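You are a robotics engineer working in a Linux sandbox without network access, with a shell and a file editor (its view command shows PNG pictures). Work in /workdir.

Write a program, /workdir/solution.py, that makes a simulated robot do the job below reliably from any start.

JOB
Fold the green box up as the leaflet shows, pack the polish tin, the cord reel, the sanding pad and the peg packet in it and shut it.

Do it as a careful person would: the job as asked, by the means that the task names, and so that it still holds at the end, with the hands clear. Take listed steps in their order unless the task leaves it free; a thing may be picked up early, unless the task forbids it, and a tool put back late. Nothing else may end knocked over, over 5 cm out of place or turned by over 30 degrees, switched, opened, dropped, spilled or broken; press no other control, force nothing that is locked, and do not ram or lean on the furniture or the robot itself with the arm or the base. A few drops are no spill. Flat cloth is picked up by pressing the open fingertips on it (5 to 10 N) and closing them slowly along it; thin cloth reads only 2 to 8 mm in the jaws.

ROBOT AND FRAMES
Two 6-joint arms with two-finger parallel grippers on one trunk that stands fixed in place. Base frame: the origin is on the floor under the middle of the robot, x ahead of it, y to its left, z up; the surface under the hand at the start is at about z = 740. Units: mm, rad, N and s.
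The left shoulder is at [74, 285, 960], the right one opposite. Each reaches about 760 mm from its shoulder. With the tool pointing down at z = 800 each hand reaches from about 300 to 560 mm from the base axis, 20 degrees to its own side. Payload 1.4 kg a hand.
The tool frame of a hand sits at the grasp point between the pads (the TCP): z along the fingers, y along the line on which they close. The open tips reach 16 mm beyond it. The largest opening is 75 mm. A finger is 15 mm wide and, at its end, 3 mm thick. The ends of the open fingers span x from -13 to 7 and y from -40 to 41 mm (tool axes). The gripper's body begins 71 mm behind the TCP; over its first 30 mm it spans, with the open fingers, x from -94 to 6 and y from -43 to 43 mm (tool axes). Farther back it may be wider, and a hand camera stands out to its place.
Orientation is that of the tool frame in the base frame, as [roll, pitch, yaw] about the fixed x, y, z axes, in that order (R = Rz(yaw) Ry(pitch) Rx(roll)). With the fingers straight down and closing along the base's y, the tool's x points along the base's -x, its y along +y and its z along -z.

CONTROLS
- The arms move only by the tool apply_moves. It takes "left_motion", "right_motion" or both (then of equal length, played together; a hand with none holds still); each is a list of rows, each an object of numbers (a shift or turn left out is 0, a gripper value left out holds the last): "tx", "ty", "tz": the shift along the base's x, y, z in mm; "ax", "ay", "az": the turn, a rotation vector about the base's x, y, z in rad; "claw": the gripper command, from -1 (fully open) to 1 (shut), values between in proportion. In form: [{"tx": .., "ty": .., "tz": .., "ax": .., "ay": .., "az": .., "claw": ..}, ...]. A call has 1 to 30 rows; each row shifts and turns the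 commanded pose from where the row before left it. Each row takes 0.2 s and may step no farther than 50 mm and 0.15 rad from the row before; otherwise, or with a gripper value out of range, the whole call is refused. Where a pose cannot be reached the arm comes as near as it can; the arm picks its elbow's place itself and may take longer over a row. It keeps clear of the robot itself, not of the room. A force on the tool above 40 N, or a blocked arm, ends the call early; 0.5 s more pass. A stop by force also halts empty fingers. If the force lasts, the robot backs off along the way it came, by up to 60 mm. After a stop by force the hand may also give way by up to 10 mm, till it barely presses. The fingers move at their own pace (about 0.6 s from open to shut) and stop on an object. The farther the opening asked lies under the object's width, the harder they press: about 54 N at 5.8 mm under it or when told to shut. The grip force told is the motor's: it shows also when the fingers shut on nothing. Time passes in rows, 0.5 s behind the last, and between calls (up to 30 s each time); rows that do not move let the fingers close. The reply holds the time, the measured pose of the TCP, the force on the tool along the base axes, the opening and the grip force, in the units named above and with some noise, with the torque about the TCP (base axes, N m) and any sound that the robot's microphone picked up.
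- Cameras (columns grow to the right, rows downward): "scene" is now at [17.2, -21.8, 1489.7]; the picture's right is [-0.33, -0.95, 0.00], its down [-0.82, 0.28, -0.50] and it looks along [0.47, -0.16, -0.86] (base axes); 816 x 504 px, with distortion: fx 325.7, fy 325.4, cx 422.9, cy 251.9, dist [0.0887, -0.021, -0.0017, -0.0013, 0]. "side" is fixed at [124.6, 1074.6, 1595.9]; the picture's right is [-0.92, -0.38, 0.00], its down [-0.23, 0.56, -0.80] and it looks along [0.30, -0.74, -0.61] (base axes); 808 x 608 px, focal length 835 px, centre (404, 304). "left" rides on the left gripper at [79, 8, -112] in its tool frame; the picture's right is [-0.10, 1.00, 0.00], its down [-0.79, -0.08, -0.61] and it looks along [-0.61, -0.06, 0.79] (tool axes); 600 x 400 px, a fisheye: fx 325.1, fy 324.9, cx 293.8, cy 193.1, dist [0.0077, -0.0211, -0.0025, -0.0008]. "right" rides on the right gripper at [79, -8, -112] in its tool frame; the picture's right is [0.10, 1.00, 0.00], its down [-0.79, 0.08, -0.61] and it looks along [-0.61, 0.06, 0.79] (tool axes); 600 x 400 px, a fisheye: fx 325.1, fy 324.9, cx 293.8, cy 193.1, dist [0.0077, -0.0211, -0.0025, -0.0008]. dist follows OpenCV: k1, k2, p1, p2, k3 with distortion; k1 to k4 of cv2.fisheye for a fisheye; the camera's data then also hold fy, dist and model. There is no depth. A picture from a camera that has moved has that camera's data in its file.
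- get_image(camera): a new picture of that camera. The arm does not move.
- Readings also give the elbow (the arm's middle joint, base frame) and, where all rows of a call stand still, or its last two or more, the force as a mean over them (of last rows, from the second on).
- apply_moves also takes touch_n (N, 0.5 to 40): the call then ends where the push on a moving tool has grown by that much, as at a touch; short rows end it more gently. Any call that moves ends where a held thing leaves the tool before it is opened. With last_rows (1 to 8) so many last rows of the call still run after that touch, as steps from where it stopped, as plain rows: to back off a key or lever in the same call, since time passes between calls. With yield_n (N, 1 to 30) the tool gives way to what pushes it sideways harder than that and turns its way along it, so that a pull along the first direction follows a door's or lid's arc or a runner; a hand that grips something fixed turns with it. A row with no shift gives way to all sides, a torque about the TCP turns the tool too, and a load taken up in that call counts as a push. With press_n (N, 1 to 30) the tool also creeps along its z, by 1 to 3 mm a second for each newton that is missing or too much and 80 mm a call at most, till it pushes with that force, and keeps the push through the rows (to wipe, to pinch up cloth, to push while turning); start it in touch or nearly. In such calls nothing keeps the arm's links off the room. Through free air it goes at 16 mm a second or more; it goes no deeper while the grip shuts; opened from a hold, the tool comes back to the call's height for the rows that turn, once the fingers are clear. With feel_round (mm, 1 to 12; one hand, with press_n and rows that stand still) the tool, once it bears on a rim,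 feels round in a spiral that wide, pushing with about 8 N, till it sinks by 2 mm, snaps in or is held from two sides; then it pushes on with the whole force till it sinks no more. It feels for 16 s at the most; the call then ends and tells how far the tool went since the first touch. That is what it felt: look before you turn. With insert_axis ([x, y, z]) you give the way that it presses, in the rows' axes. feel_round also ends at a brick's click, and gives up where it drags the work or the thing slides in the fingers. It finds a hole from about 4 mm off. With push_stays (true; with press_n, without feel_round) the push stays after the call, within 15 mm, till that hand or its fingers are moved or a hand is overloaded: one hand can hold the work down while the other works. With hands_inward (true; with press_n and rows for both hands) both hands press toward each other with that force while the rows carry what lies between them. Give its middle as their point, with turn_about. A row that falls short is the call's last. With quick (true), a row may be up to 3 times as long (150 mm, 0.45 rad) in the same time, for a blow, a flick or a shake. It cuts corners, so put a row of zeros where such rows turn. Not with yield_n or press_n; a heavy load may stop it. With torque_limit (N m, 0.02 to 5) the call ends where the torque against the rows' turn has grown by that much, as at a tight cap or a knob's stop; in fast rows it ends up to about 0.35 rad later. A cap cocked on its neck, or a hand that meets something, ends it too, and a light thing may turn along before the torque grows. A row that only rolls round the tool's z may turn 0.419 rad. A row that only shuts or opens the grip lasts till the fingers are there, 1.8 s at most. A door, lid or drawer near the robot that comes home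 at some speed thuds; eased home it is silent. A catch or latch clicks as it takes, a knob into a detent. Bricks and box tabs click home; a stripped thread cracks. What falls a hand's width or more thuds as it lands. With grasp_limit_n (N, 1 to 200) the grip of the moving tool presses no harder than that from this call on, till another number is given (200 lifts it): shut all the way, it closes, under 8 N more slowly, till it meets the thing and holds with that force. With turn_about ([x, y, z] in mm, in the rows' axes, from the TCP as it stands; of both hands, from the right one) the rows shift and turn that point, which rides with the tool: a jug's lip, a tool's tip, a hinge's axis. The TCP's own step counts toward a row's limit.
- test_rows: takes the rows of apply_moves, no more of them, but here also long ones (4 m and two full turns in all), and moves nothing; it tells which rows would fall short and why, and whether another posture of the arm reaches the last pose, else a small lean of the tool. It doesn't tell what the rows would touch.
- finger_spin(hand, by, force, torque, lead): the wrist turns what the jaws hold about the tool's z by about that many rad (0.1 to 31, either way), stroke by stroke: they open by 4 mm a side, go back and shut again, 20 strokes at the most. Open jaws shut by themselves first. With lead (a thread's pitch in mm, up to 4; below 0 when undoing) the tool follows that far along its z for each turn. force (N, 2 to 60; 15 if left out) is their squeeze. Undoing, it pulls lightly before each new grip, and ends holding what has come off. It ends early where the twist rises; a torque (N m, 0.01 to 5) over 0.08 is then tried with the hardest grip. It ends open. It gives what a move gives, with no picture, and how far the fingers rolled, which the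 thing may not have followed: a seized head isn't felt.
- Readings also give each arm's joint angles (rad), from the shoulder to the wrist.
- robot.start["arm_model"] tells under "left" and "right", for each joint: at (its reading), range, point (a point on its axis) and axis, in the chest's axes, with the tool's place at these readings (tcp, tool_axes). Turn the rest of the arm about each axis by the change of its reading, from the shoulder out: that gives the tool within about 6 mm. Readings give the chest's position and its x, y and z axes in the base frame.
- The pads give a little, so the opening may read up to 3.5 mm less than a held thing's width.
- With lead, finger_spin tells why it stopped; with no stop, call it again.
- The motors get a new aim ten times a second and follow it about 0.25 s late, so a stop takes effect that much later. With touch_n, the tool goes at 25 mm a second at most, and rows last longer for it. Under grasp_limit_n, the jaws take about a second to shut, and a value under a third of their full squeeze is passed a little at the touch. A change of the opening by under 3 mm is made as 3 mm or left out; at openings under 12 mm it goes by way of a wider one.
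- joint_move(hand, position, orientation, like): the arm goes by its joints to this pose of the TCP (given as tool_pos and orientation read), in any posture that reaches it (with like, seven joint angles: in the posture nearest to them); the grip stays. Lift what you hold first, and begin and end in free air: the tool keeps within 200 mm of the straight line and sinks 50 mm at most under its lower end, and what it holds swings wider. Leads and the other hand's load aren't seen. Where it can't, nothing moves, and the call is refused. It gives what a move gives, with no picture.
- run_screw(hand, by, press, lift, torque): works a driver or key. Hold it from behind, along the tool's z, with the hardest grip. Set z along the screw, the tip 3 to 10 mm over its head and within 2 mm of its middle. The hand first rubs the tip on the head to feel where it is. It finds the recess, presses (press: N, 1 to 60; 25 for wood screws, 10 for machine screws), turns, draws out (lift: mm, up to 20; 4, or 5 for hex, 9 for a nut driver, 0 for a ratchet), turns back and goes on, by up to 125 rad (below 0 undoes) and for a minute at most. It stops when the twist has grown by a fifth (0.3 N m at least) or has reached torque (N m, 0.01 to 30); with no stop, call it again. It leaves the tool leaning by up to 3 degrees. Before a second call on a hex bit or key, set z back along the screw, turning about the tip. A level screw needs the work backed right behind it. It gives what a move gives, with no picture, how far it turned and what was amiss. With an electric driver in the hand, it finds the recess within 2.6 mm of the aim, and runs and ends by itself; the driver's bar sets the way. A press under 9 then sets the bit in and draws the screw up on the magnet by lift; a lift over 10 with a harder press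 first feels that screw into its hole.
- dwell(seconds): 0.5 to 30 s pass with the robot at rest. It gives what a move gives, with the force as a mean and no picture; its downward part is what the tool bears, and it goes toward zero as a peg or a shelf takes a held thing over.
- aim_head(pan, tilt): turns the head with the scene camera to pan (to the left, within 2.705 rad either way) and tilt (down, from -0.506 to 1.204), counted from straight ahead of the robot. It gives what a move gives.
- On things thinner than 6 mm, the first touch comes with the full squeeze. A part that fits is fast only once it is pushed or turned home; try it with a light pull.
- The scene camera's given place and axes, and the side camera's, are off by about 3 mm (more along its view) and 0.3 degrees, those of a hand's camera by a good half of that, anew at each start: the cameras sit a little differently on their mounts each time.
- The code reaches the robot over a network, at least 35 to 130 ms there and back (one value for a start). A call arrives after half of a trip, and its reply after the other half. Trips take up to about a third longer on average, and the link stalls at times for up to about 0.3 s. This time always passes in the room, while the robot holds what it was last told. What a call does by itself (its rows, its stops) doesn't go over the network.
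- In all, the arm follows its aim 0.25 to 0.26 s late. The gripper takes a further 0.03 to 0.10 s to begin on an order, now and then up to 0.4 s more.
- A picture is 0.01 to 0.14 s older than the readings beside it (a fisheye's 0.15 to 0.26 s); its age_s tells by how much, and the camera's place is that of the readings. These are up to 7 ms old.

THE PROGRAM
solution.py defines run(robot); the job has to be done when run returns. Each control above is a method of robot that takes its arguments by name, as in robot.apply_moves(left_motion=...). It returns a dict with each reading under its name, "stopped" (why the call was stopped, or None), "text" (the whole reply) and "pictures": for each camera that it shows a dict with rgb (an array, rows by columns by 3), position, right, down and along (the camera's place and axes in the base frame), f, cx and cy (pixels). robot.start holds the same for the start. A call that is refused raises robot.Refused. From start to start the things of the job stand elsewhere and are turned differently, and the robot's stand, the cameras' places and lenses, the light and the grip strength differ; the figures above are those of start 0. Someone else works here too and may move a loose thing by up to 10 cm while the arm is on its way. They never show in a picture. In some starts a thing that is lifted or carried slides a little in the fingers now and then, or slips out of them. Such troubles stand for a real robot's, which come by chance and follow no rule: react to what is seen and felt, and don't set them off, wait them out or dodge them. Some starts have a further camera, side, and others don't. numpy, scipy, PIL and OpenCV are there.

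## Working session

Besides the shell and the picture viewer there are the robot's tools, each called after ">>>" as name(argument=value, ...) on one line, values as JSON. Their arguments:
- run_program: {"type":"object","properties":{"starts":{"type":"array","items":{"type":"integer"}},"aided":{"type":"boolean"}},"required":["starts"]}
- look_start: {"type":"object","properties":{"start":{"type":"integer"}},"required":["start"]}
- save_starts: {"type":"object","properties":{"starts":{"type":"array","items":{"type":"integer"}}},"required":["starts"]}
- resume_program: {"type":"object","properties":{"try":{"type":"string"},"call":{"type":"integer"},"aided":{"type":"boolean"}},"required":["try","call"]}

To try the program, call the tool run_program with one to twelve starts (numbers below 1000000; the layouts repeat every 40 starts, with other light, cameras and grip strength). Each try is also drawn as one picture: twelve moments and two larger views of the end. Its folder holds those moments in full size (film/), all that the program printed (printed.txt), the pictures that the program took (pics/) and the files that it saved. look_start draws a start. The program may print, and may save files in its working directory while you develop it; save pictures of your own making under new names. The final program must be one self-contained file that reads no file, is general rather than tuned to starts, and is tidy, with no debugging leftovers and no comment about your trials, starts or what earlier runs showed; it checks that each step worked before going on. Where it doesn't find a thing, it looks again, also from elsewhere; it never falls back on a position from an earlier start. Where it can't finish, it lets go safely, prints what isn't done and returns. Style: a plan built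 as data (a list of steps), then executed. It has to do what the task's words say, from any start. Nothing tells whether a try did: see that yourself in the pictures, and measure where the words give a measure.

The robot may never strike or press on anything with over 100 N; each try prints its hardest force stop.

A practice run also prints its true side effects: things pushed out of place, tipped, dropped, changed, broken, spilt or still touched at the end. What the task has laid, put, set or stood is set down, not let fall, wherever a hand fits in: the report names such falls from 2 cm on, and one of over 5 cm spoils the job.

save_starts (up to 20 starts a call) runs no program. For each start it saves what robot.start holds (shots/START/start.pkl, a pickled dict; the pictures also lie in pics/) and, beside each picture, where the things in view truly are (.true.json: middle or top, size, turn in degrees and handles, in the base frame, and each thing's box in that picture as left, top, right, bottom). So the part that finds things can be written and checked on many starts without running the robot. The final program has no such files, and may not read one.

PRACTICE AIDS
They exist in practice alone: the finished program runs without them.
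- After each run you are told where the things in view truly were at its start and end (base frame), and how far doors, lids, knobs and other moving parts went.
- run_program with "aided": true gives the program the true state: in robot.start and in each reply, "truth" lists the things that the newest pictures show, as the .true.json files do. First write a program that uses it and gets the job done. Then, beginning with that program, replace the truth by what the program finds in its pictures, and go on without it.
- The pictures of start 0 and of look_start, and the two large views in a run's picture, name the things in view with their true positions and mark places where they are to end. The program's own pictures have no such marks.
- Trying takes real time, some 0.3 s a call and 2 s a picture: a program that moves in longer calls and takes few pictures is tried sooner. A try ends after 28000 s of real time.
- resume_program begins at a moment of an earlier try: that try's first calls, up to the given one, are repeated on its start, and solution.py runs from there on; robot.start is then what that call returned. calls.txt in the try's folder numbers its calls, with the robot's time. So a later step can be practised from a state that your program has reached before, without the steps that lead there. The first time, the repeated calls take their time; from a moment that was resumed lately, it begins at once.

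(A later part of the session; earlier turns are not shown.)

```bash
cd /workdir; cat src/p3.py; cat src/p9.py; cat src/dev.py; cat mk.sh
```

```text
# ---------------------------------------------------------------- the robot

class Key:
    """A place in some frame for a point of the hand, with the hand's turn, its opening and its push."""

    def __init__(self, frame, p, R, opening=None, push=(0, 0, 0), tip=TIP, rows=1, grip=False):
        self.p, self.R, self.push = at(frame, p), frame[:3, :3] @ R, frame[:3, :3] @ push
        self.opening, self.tip, self.rows, self.grip = opening, vec(*tip), rows, grip

    @property
    def pose(self):
        return pose(self.R, self.p - self.R @ self.tip)

    def but(self, shift=0, **changes):
        key = copy.copy(self)
        vars(key).update(changes, p=self.p + shift)
        return key

    def back(self, length):
        """The key drawn back along the fingers, with no push."""
        return self.but(-length * self.R[:, 2], push=np.zeros(3), rows=1)

    def over(self, height, **changes):
        """The same key at a height above the bench, with no push."""
        return self.but(vec(0, 0, TABLE + height - self.p[2]), **{'push': np.zeros(3), 'rows': 1, **changes})


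class Stopped(Trouble):
    """The robot has ended a move early."""


class Rig:
    """The robot, with what is known of its errors, of the bench and of the things on it."""

    def __init__(self, robot):
        self.robot, self.reading = robot, dict(robot.start)
        self.arms = {hand: Arm(hand, inv(self.read(hand)) @ camera_pose(robot.start['pictures'][hand])) for hand in HANDS}
        self.command = {hand: self.read(hand) for hand in HANDS}
        self.jaws = {hand: self.opening(hand) for hand in HANDS}
        self.last = {hand: Key(self.read(hand), (0, 0, 0), np.eye(3), tip=(0, 0, 0)) for hand in HANDS}
        self.head_error, self.sightings, self.placements, self.colours = np.zeros(6), [], [], {}
        self.box, self.bench, self.things, self.sounds, self.retry = Box(x=400, y=100), None, {}, [], 0

    def call(self, control, **arguments):
        reply = getattr(self.robot, control)(**arguments)
        self.reading.update(reply)
        self.sounds += re.findall(r'click', reply['text'])
        return reply

    def wait(self, seconds):
        self.call('dwell', seconds=seconds)

    def read(self, hand):
        return pose(Rotation.from_euler('xyz', self.reading[hand + '_orientation']).as_matrix(), self.reading[hand + '_tool_pos'])

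    def opening(self, hand):
        return self.reading[hand + '_opening']

    def tool(self, hand):
        return self.arms[hand].tool(backward(hand, self.read(hand)))

    def miss(self, hand, key):
        """How far the hand's point is short of the key."""
        return key.p - at(self.tool(hand), key.tip)

    # ------------------------------------------------------------ moving

    def aim(self, hand, key):
        """The joint angles to ask for: the soft joints give the push when they are held back from them."""
        q = self.arms[hand].joints(key.pose)
        T, points, axes = forward(hand, q)
        return np.clip(q + np.cross(axes, at(T, key.tip) - points) @ key.push / 1000 / STIFFNESS, LOW, HIGH)

    def path(self, hand, start, key, count):
        """Poses from start to the key: the tool turns as the joints would take it, and goes round the trunk on long ways."""
        q0, q1, poses = backward(hand, start), self.aim(hand, key), [start]
        a, b = start[:3, 3], forward(hand, q1)[0][:3, 3]
        for t in np.linspace(0, 1, count + 1)[1:]:
            p = a + t * (b - a)
            if norm(b - a) > 200:
                p[:2] *= max(1, min(380, norm(a[:2]) + t * (norm(b[:2]) - norm(a[:2]))) / norm(p[:2]))
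            T = pose(forward(hand, q0 + t * (q1 - q0))[0][:3, :3], p)
            poses.append(forward(hand, np.clip(backward(hand, T), LOW, HIGH))[0])
        return poses[-1], np.array([apart(b, a) / (1, 1, 1, 200, 200, 200) for a, b in zip(poses, poses[1:])])

    def rows(self, keys, step):
        """The rows that take each hand to its key, all in the same time."""
        count = max(key.rows for key in keys.values())
        while True:
            paths = {hand: self.path(hand, self.command[hand], key, count) for hand, key in keys.items()}
            size = max(max(norm(s[:3]) / step, norm(s[3:]) / 0.12) for _, steps in paths.values() for s in steps)
            if size <= 1:
                break
            count = int(np.ceil(count * size))
        rows = {}
        for hand, key in keys.items():
            self.command[hand], steps = paths[hand]
            rows[hand] = [dict(zip(('tx', 'ty', 'tz', 'ax', 'ay', 'az'), s.tolist())) for s in steps]
            if key.grip or key.opening is not None:
                openings = np.zeros(count) if key.grip else np.linspace(self.jaws[hand], key.opening, count + 1)[1:]
                for row, opening in zip(rows[hand], openings):
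                    row['claw'] = float(np.clip(1 - opening / 37.5, -1, 1))
                self.jaws[hand] = openings[-1]
            self.last[hand] = key
        return rows

    def go(self, hand, *keys, **options):
        self.together([{hand: key} for key in keys], **options)

    def together(self, stages, step=20, retries=2, **options):
        """Take the hands through the stages, each a key for every hand that moves; after a stop, go on from there."""
        hands = list(stages[0])
        for hand in hands:
            if self.last[hand].grip:
                self.jaws[hand] = self.opening(hand)
        parts = [self.rows(stage, step) for stage in stages]
        stage_of = [i for i, part in enumerate(parts) for _ in part[hands[0]]]
        rows = {hand + '_motion': [row for part in parts for row in part[hand]] for hand in hands}
        for first in range(0, len(stage_of), 30):
            reply = self.call('apply_moves', **{name: r[first:first + 30] for name, r in rows.items()}, **options)
            short = re.search(r'out of reach.*', reply['text'])
            if reply['stopped'] or short:
                row = re.search(r'row (\d+)', reply['stopped'] or short.group())
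                stage = stage_of[min(first + (int(row.group(1)) - 1 if row else 0), len(stage_of) - 1)]
                return self.go_on(stages[stage:], reply['stopped'], step, retries, options)

    def go_on(self, stages, stop, step, retries, options):
        """After a stop, try the rest again; a place that is just out of reach is passed over."""
        short = max(norm(self.miss(hand, key)) for hand, key in stages[0].items())
        self.sync(*(HANDS if stop else stages[0]))
        for hand in HANDS:
            if hand in stages[0]:
                self.jaws[hand], self.last[hand] = self.opening(hand), self.here(hand, stages[0][hand])
            elif stop and self.last[hand].push.any():
                self.go(hand, self.last[hand], retries=0)
        if stop and not retries:
            raise Stopped(stop)
        if not stop and short > 12:
            raise Trouble('a place is out of reach')
        if stop or stages[1:]:
            self.together(stages if stop else stages[1:], step, retries - bool(stop), **options)

    def here(self, hand, key):
        """The key, moved to where the hand has got to."""
        return key.but(-self.miss(hand, key), R=self.tool(hand)[:3, :3], push=np.zeros(3), opening=None, rows=4)

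    def sync(self, *hands):
        """In free air: count further moves from where the hands have got to, which takes out their sag."""
        for hand in hands:
            self.command[hand] = self.read(hand)

    def hover(self, hand, key, height, **changes):
        """Bring the empty hand over a key, with the fingers set for it."""
        self.go(hand, key.over(height, **changes), step=40, grasp_limit_n=200)
        if abs(self.opening(hand) - self.jaws[hand]) > 6:
            self.wait(1)
        self.sync(hand)

    def lift(self, hand, height=110):
        """Ease the push off and go straight up."""
        key = self.last[hand].but(push=np.zeros(3), opening=None, grip=False, rows=3)
        if key.p[2] < TABLE + height:
            self.go(hand, key.but(vec(0, 0, 4)), key.over(height), step=25)

    def park(self, *hands):
        for hand in hands:
            self.lift(hand)
            key = Key(BENCH, (280, 1.4 * SHOULDER[hand][1], 170), lean(0, 10), 75)
            if norm(key.p - self.last[hand].p) > 1:
                self.go(hand, key, step=45)

    def servo(self, hand, keys, bias=0, passes=2, mask=1, limit=25, gain=0.9, **options):
        """Go through the keys, shifted by a bias that grows by what the hand falls short of the last."""
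        for _ in range(passes):
            self.go(hand, *[key.but(bias) for key in keys], **options)
            keys, miss = keys[-1:], self.miss(hand, keys[-1])
            miss = mask @ miss if np.ndim(mask) else miss
            bias = np.clip(bias + gain * miss, -limit, limit)
            if norm(miss) < 2:
                break
        return bias

    def fits(self, hand, key, margin=6):
        """Whether the arm reaches the key and keeps off the big things on the bench there."""
        q = self.arms[hand].joints(key.pose)
        if room(q) < margin:
            return False
        balls = self.arms[hand].balls(q, 75)
        return (self.bench.clearance(balls) > balls[:, 3] - 0.35 * (balls[:, 2] - TABLE)).all()

    def allowed(self, hand, *keys):
        """Whether the robot itself finds nothing in the way of these keys."""
        start, rows = self.command[hand], []
        for key in keys:
            start, steps = self.path(hand, start, key, 2)
            rows += [dict(zip(('tx', 'ty', 'tz', 'ax', 'ay', 'az'), s.tolist())) for s in steps]
        return 'short by' not in self.call('test_rows', **{hand + '_motion': rows})['text']

    # ------------------------------------------------------------ looking

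    def camera(self, name, given):
        """Where a camera truly is, from the place that the robot gives for it."""
        if name == 'scene':
            return nudged(given, self.head_error)
        return self.arms[name].camera(backward(name, given @ inv(self.arms[name].mount)))

    def look(self, name):
        picture = self.call('get_image', camera=name)['pictures'][name]
        balls = [arm.balls(backward(hand, self.read(hand)), self.opening(hand))[:-3 if hand == name else None]
                 for hand, arm in self.arms.items()]
        return View(picture, self.camera(name, camera_pose(picture)), np.concatenate(balls))

    def sight(self, name, view, rough=False):
        """Note where a camera was in relation to the box, for the calibration."""
        view.T = self.camera(name, camera_pose(view.picture))
        T, information, share = fit_camera(view, self.box, rough)
        if share < 0.6:
            return False
        weights = inv(np.linalg.cholesky(0.5 * inv(information) + 0.09 * np.eye(6)))
        self.sightings.append((name, camera_pose(view.picture), len(self.placements) - 1, T, weights))
        self.colours.setdefault(name, []).extend(bench_colours(view, self.box)[::10])
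        return True

    def adjust(self):
        """Fit the arms' and the head's errors, and the box's places, to all the sightings."""
        def residuals(x):
            self.arms[LEFT].error, self.arms[RIGHT].error, self.head_error = x[:15], x[15:30], x[30:36]
            moves = [box.frame @ flat(*d) @ inv(box.frame) for box, d in zip(self.placements, x[36:].reshape(-1, 3))]
            return np.concatenate([weights @ apart(self.camera(name, given), moves[i] @ T)
                                   for name, given, i, T, weights in self.sightings])
        x = np.r_[self.arms[LEFT].error, self.arms[RIGHT].error, self.head_error, np.zeros(3 * len(self.placements))]
        spread = np.r_[Arm.SPREAD, Arm.SPREAD, [4] * 3, [1.3] * 3, [8, 8, 2] * len(self.placements)]
        for scale in (20, 2):
            x, _ = settle(residuals, x, spread, scale)
        residuals(x)
        box = self.placements[-1]
        (px, py, _), yaw = at(box.frame, (*x[-3:-1], 0)), box['yaw'] + x[-1]
        return box.but({'x': px, 'y': py, 'yaw': yaw})

    def colour(self, name):
        return np.median(self.colours[name], 0)

    def track(self, *hands, scans=()):
        """Bring the box up to date: its place and its folds; scans name folds to be sought anew, and between which angles."""
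        views = [self.look(name) for name in ('scene', *hands)]
        box, share = self.follow(views, self.box)
        if share < 0.5:
            yaws = self.box['yaw'] + np.arange(-60, 61, 6)
            box, share = max((box, share), self.follow(views, search_box(views[0], self.box, yaws)[1]), key=lambda fit: fit[1])
        for name, low, high in scans:
            box = box.but({name: scan_fold(views, box, name, np.arange(low, high + 1, 2.5))})
        if scans:
            box, share = self.follow(views, box)
        if share < 0.35:
            raise Trouble('the box is not seen')
        self.box = box
        return views

    @staticmethod
    def follow(views, box):
        spread = {'x': 10, 'y': 10, 'yaw': 4, **{name: 3 for name in NAMES if box[name]}}
        box, _, share = fit_box(views, box, spread)
        return box, share

    def expect(self, folds):
        self.box = self.box.but(folds)

    def spot(self, name, camera, view, x, y):
        """Look for a thing on the bench within x and y; gives its place, or None."""
        top = Map(view, x, y, THINGS[name][2], 2)
        free = (top.points[..., 0] > self.bench.edge(top.points[..., 1]) - 20) & (self.bench.clearance(top.points) > -10)
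        signs = [(2 * like * free - 1) * top.shown for like in likeness(name, top, self.colour(camera), self.box)]
        score, *place = search_thing(name, top, *signs)
        return vec(*place) if score > LEAST_FIT[name] else None


# ---------------------------------------------------------------- the plan

PLAN = [
    ('find the blank', survey),
    ('calibrate roughly', calibrate, 6),
    ('clear the way', clear_way),
    ('raise one side', raise_sides, 1),
    ('tow the blank to its place', place_box),
    ('calibrate', calibrate, 10),
    ('raise the other side', raise_sides, 2),
    ('set the far side upright', set_side, FAR),
    ('set the near side upright', set_side, NEAR),
    ('fold the far back ear in', fold_ear, FAR, 1),
    ('fold the near back ear in', fold_ear, NEAR, 1),
    ('fold the far front ear in', fold_ear, FAR, -1),
    ('fold the near front ear in', fold_ear, NEAR, -1),
    ('raise the front wall', raise_front),
    ('roll the inner wall over and lock it', lock_front),
    ('raise the near wing', raise_lid_flap, WING[NEAR], wing_crease(NEAR, 230), 146),
    ('raise the far wing', raise_lid_flap, WING[FAR], wing_crease(FAR, 230)),
    ('raise the tuck', raise_lid_flap, 'tuck', (0, 297.5, -90, 0)),
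    ('set the far wing upright', set_wing, FAR),
    ('set the near wing upright', set_wing, NEAR),
    *[(f'pack the {name}', pack, name) for name in PLACES],
    ('shut the lid', shut_lid),
    ('take the hands away', lambda rig: rig.park(*HANDS)),
]
TRIES = 5


def let_go(rig):
    """Set down or open whatever the hands hold, gently, and take them away."""
    for hand in HANDS:
        key = rig.here(hand, rig.last[hand])
        with suppress(Trouble):
            if key.grip and rig.opening(hand) > 25:
                rig.go(hand, key.over(8), touch_n=6, retries=0)
                key = rig.here(hand, key)
        with suppress(Trouble):
            key = key.but(grip=False, opening=min(rig.opening(hand) + 14 * key.grip, 75))
            rig.go(hand, key, key.back(max(0, TABLE + 75 - key.p[2])))
    for hand in HANDS * 2:
        with suppress(Trouble):
            rig.park(hand)


def attempt(rig, step, *arguments):
    """Carry out a step; after a trouble, free the hands, look and try again. Gives the trouble that stays, if any."""
    trouble = None
    for rig.retry in range(TRIES):
        try:
            if trouble:
                let_go(rig)
                if rig.bench:
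                    rig.track()
            return step(rig, *arguments)
        except (Trouble, rig.robot.Refused) as error:
            trouble = error
    return trouble


def run(robot):
    rig = Rig(robot)
    for number, (title, *step) in enumerate(PLAN):
        trouble = attempt(rig, *step)
        if trouble:
            attempt(rig, let_go)
            print(f'Stopped: {trouble}. Not done:', '; '.join(title for title, *_ in PLAN[number:]))
            return
    print('The box is folded, packed and shut.')


# ================================================================ DEV ONLY
import pickle, base64, zlib, time, traceback
np.set_printoptions(precision=1, suppress=True, linewidth=220, formatter={'float': lambda x: f'{x:.1f}', 'int': str})
D = dict(n=0, truth={}, t0=time.time())
KNOWN = ('time:', 'left_', 'right_', 'chest', 'head pan', 'left joints allow', 'right joints allow', 'taken', 'stops so far')
OLD = {'near': 'left', 'far': 'right'}
def P(*a):
    with open('out.txt', 'a') as f: print(f"[{D['n']}]", *a, file=f)
def tname(n):
    if n == 'tuck': return 'lid flap'
    w = n.split(); return ' '.join([OLD.get(w[0], w[0])] + w[1:]).replace('wing', 'lid wing')
def short(n): return {'front wall': 'FW', 'back wall': 'BW', 'inner wall': 'IW', 'wall top': 'WT'}.get(n) or (''.join(w[0] for w in n.split()) if ' ' in n else n[:3])
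def true_box():
    t = D['truth']; b = t.get('green box')
    if not b: return None
    return Box(x=b['centre'][0], y=b['centre'][1], yaw=b['yaw'], **{n: t[tname(n)]['now'] for n in NAMES[1:] if 'now' in t.get(tname(n), {})})
def tstr(rig):
    t = true_box()
    if not t: return ' '.join(f"{short(n)}={rig.box[n]:.0f}" for n in ['x', 'y', 'yaw'] + NAMES if rig.box[n])
    b = rig.box
    return f"at {t['x']:.0f},{t['y']:.0f},{t['yaw']:.0f} err {b['x']-t['x']:.1f},{b['y']-t['y']:.1f},{wrap(b['yaw']-t['yaw']):.1f} " + ' '.join(
        f"{short(n)}={t[n]:.0f}" + (f"({b[n]-t[n]:+.0f})" if abs(b[n] - t[n]) > 4 else '') for n in NAMES[1:] if changed(n, t[n]) or abs(b[n] - t[n]) > 4)
def changed(n, v, k='shown'):
    s = D.setdefault(k, {})
    if abs(s.get(n, 0) - v) > 2.5: s[n] = v; return True
_call = Rig.call
def call(self, control, **k):
    D['n'] += 1; r = _call(self, control, **k)
    for t in r.get('truth') or []: D['truth'][t['name'].replace('green box ', '')] = t
    for l in r['text'].split('\n'):
        if l and not any(l.startswith(x) for x in KNOWN) and (control != 'test_rows' or DEV.get('tests')): P('  TEXT', l.replace('; the commanded pose is now the measured one', '').replace(', approached as far as the arm can', '')[:150])
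    if control == 'apply_moves':
        with open('moves.txt', 'a') as f:
            for h in HANDS:
                if h + '_motion' in k or self.last[h].push.any():
                    key, R = self.last[h], self.box.frame[:3, :3]
                    if h + '_motion' not in k and not DEV.get('holder'): continue
                    tool = R.T @ self.arms[h].tool(backward(h, self.read(h)))[:3, :3] @ key.R.T @ R
                    lag = np.degrees(backward(h, self.command[h]) - backward(h, self.read(h)))
                    print(f"[{D['n']}]", h[0].upper() if h + '_motion' in k else h[0], len(k.get(h + '_motion', ())), 'at', at(inv(self.box.frame), key.p).round().astype(int), 'miss', self.miss(h, key) @ R, 'ang', np.degrees(unrot(tool)), 'push', (key.push @ R).round().astype(int),
                          'F', (np.array(r[h + '_wrist_force']) @ R).round().astype(int), 'lag', int(np.abs(lag[3:]).max()), round(norm((self.command[h] - self.read(h))[:3, 3])), 'o', self.opening(h), 'STOP' if r['stopped'] else '', file=f)
        if D.get('step') and any(w in D['step'] for w in DEV.get('peek', ())):
            D['n'] += 1; p = _call(self, 'get_image', camera=DEV.get('cam', 'scene'))
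            for t in p.get('truth') or []: D['truth'][t['name'].replace('green box ', '')] = t
            t = true_box()
            with open('moves.txt', 'a') as f: f.seek(f.tell() - 1); f.truncate(); print(' |', f"{t['x']:.0f},{t['y']:.0f},{t['yaw']:.0f}", *[f"{short(n)}={t[n]:.0f}" for n in NAMES[1:] if changed(n, t[n], 'peeked')], *[f"{t[n]:.1f}" for n in DEV.get('show', ())], file=f)
    return r
Rig.call = call
_together = Rig.together
def together(self, stages, *a, **k):
    if DEV.get('split') and any(w in D['step'] for w in DEV.get('peek', ())):
        for stage in stages: _together(self, [stage], *a, **k)
    else: _together(self, stages, *a, **k)
Rig.together = together
_look = Rig.look
def look(self, name):
    v = _look(self, name)
    if DEV.get('save'):
        pic = dict(v.picture); pic['rgb'] = None
        pickle.dump(dict(picture=pic, T=v.T, balls=np.array([(*at(v.T, c), r) for c, r in v.balls]), box=dict(self.box), true=dict(true_box() or {}), truth={k: D['truth'].get(k) for k in THINGS},
                         colour=self.colour(name) if name in self.colours else None, step=D.get('step')), open(f"v{D['n']:04d}_{name}.pkl", 'wb'))
    return v
Rig.look = look
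_track = Rig.track
def track(self, *a, **k):
    try: r = _track(self, *a, **k)
    except Trouble:
        P('  LOST', tstr(self))
        if not DEV.get('cheat'): raise
        r = None; self.box = true_box()
    P('  track', ''.join(x[0] for x in a), tstr(self), f"sh={D.get('share', 0):.2f}"); t = true_box()
    if DEV.get('cheat') and t:
        if np.hypot(t['x'] - self.box['x'], t['y'] - self.box['y']) > 9: self.box = self.box.but({n: t[n] for n in ('x', 'y', 'yaw')}); P('  CHEAT place')
        self.box = self.box.but({n: t[n] if abs(t[n]) > 3 else 0 for n in NAMES[1:] if abs(t[n] - self.box[n]) > 5})
    return r
_follow = Rig.follow
def follow(*a, **k):
    r = _follow(*a, **k); D['share'] = r[1]; return r
Rig.follow = staticmethod(follow)
Rig.track = track
_spot = Rig.spot
def spot(self, name, camera, *a):
    r = _spot(self, name, camera, *a); t = D['truth'].get(name)
    if r is None: P('  spot', name, camera, 'NONE')
    elif t:
        e = r - (*t['centre'][:2], t['yaw']); e[2] = 0 if is_round(name) else wrap(e[2], 180)
        if camera != 'scene' or np.abs(e).max() > 6: P('  spot', name, camera, r, 'err', e)
    return r
Rig.spot = spot
def traced(f):
    def g(rig, *a, **k):
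        P(' ', f.__name__, *[round(x) if isinstance(x, float) else x for x in a if isinstance(x, (str, int, float))])
        try: return f(rig, *a, **k)
        except Trouble as e: raise
    return g
def state(rig): return {k: v for k, v in vars(rig).items() if k not in ('robot', 'reading')}
class U(pickle.Unpickler):
    def find_class(self, m, n): return globals()[n] if n in ('Arm', 'Box', 'Key', 'Bench') else super().find_class(m, n)
def plain(o):
    if isinstance(o, Box): return ('@Box', dict(o))
    if isinstance(o, (Arm, Key, Bench)): return ('@' + type(o).__name__, plain(vars(o)))
    if isinstance(o, dict): return {k: plain(v) for k, v in o.items()}
    if isinstance(o, list): return [plain(v) for v in o]
    return o
def unplain(o):
    if isinstance(o, tuple) and len(o) == 2 and isinstance(o[0], str) and o[0].startswith('@'):
        if o[0] == '@Box': return Box(o[1])
        x = object.__new__(globals()[o[0][1:]]); vars(x).update(unplain(o[1])); return x
    if isinstance(o, dict): return {k: unplain(v) for k, v in o.items()}
    if isinstance(o, list): return [unplain(v) for v in o]
    return o
def run(robot):
    if 'STATES' in globals():
        st = min((pickle.loads(zlib.decompress(base64.b64decode(x))) for x in STATES), key=lambda st: abs(st['reading']['time'] - robot.start['time'])); D.update(st['D']); D['t0'] = time.time()
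        rig = object.__new__(Rig); vars(rig).update(unplain(st['rig'])); rig.robot = robot; rig.reading = {**st['reading'], **robot.start}; first = st['number']
    else:
        rig = Rig(robot); first = 0
    globals()['TRIES'] = DEV.get('tries', 1)
    for n in DEV.get('trace', ()): globals()[n] = traced(globals()[n])
    for number, (title, step, *a) in enumerate(PLAN):
        if number < first: continue
        open(f's{number:02d}_{D["n"]}.txt', 'wb').write(base64.b64encode(zlib.compress(pickle.dumps(dict(D=D, rig=plain(state(rig)), number=number,
             reading={k: v for k, v in rig.reading.items() if k not in ('pictures', 'truth')})))))
        if number > DEV.get('last', 99) or number >= first + DEV.get('only', 99): break
        P(f"=== {number} {title} t={rig.reading['time']:.0f} real={time.time()-D['t0']:.0f}"); D['step'] = title
        def logged(rig, *a):
            try: return step(rig, *a)
            except (Trouble, robot.Refused) as e: P('  TROUBLE', str(e)[:70]); raise
        try: trouble = attempt(rig, logged, *a)
        except Exception: P('CRASH', traceback.format_exc()[-900:]); return
        if step is calibrate:
            P('  cal', len(rig.sightings), *[rig.arms[h].error for h in HANDS], rig.head_error)
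        if step is survey: P('  edge', rig.bench.line, tstr(rig))
        if trouble: P('FAILED', title, trouble); return
    P('END', f"t={rig.reading['time']:.0f} real={time.time()-D['t0']:.0f}")
#!/bin/bash
# mk.sh "DEV dict" [run-prefix step]...   |  mk.sh final
cd /workdir; cat src/p[1-9].py > solution.py
if [ "$1" != final ]; then echo "DEV = dict($1)" >> solution.py; cat src/dev.py >> solution.py; fi
[ -n "$EXP" ] && cat dev/$EXP.py >> solution.py
shift; [ -n "$1" ] && echo "STATES = []" >> solution.py
while [ -n "$1" ]; do f=$(ls runs/$1/s$(printf %02d $2)_*.txt); echo "STATES.append('$(cat $f)')" >> solution.py; echo $f; shift; shift; done
python3 -m py_compile solution.py
```

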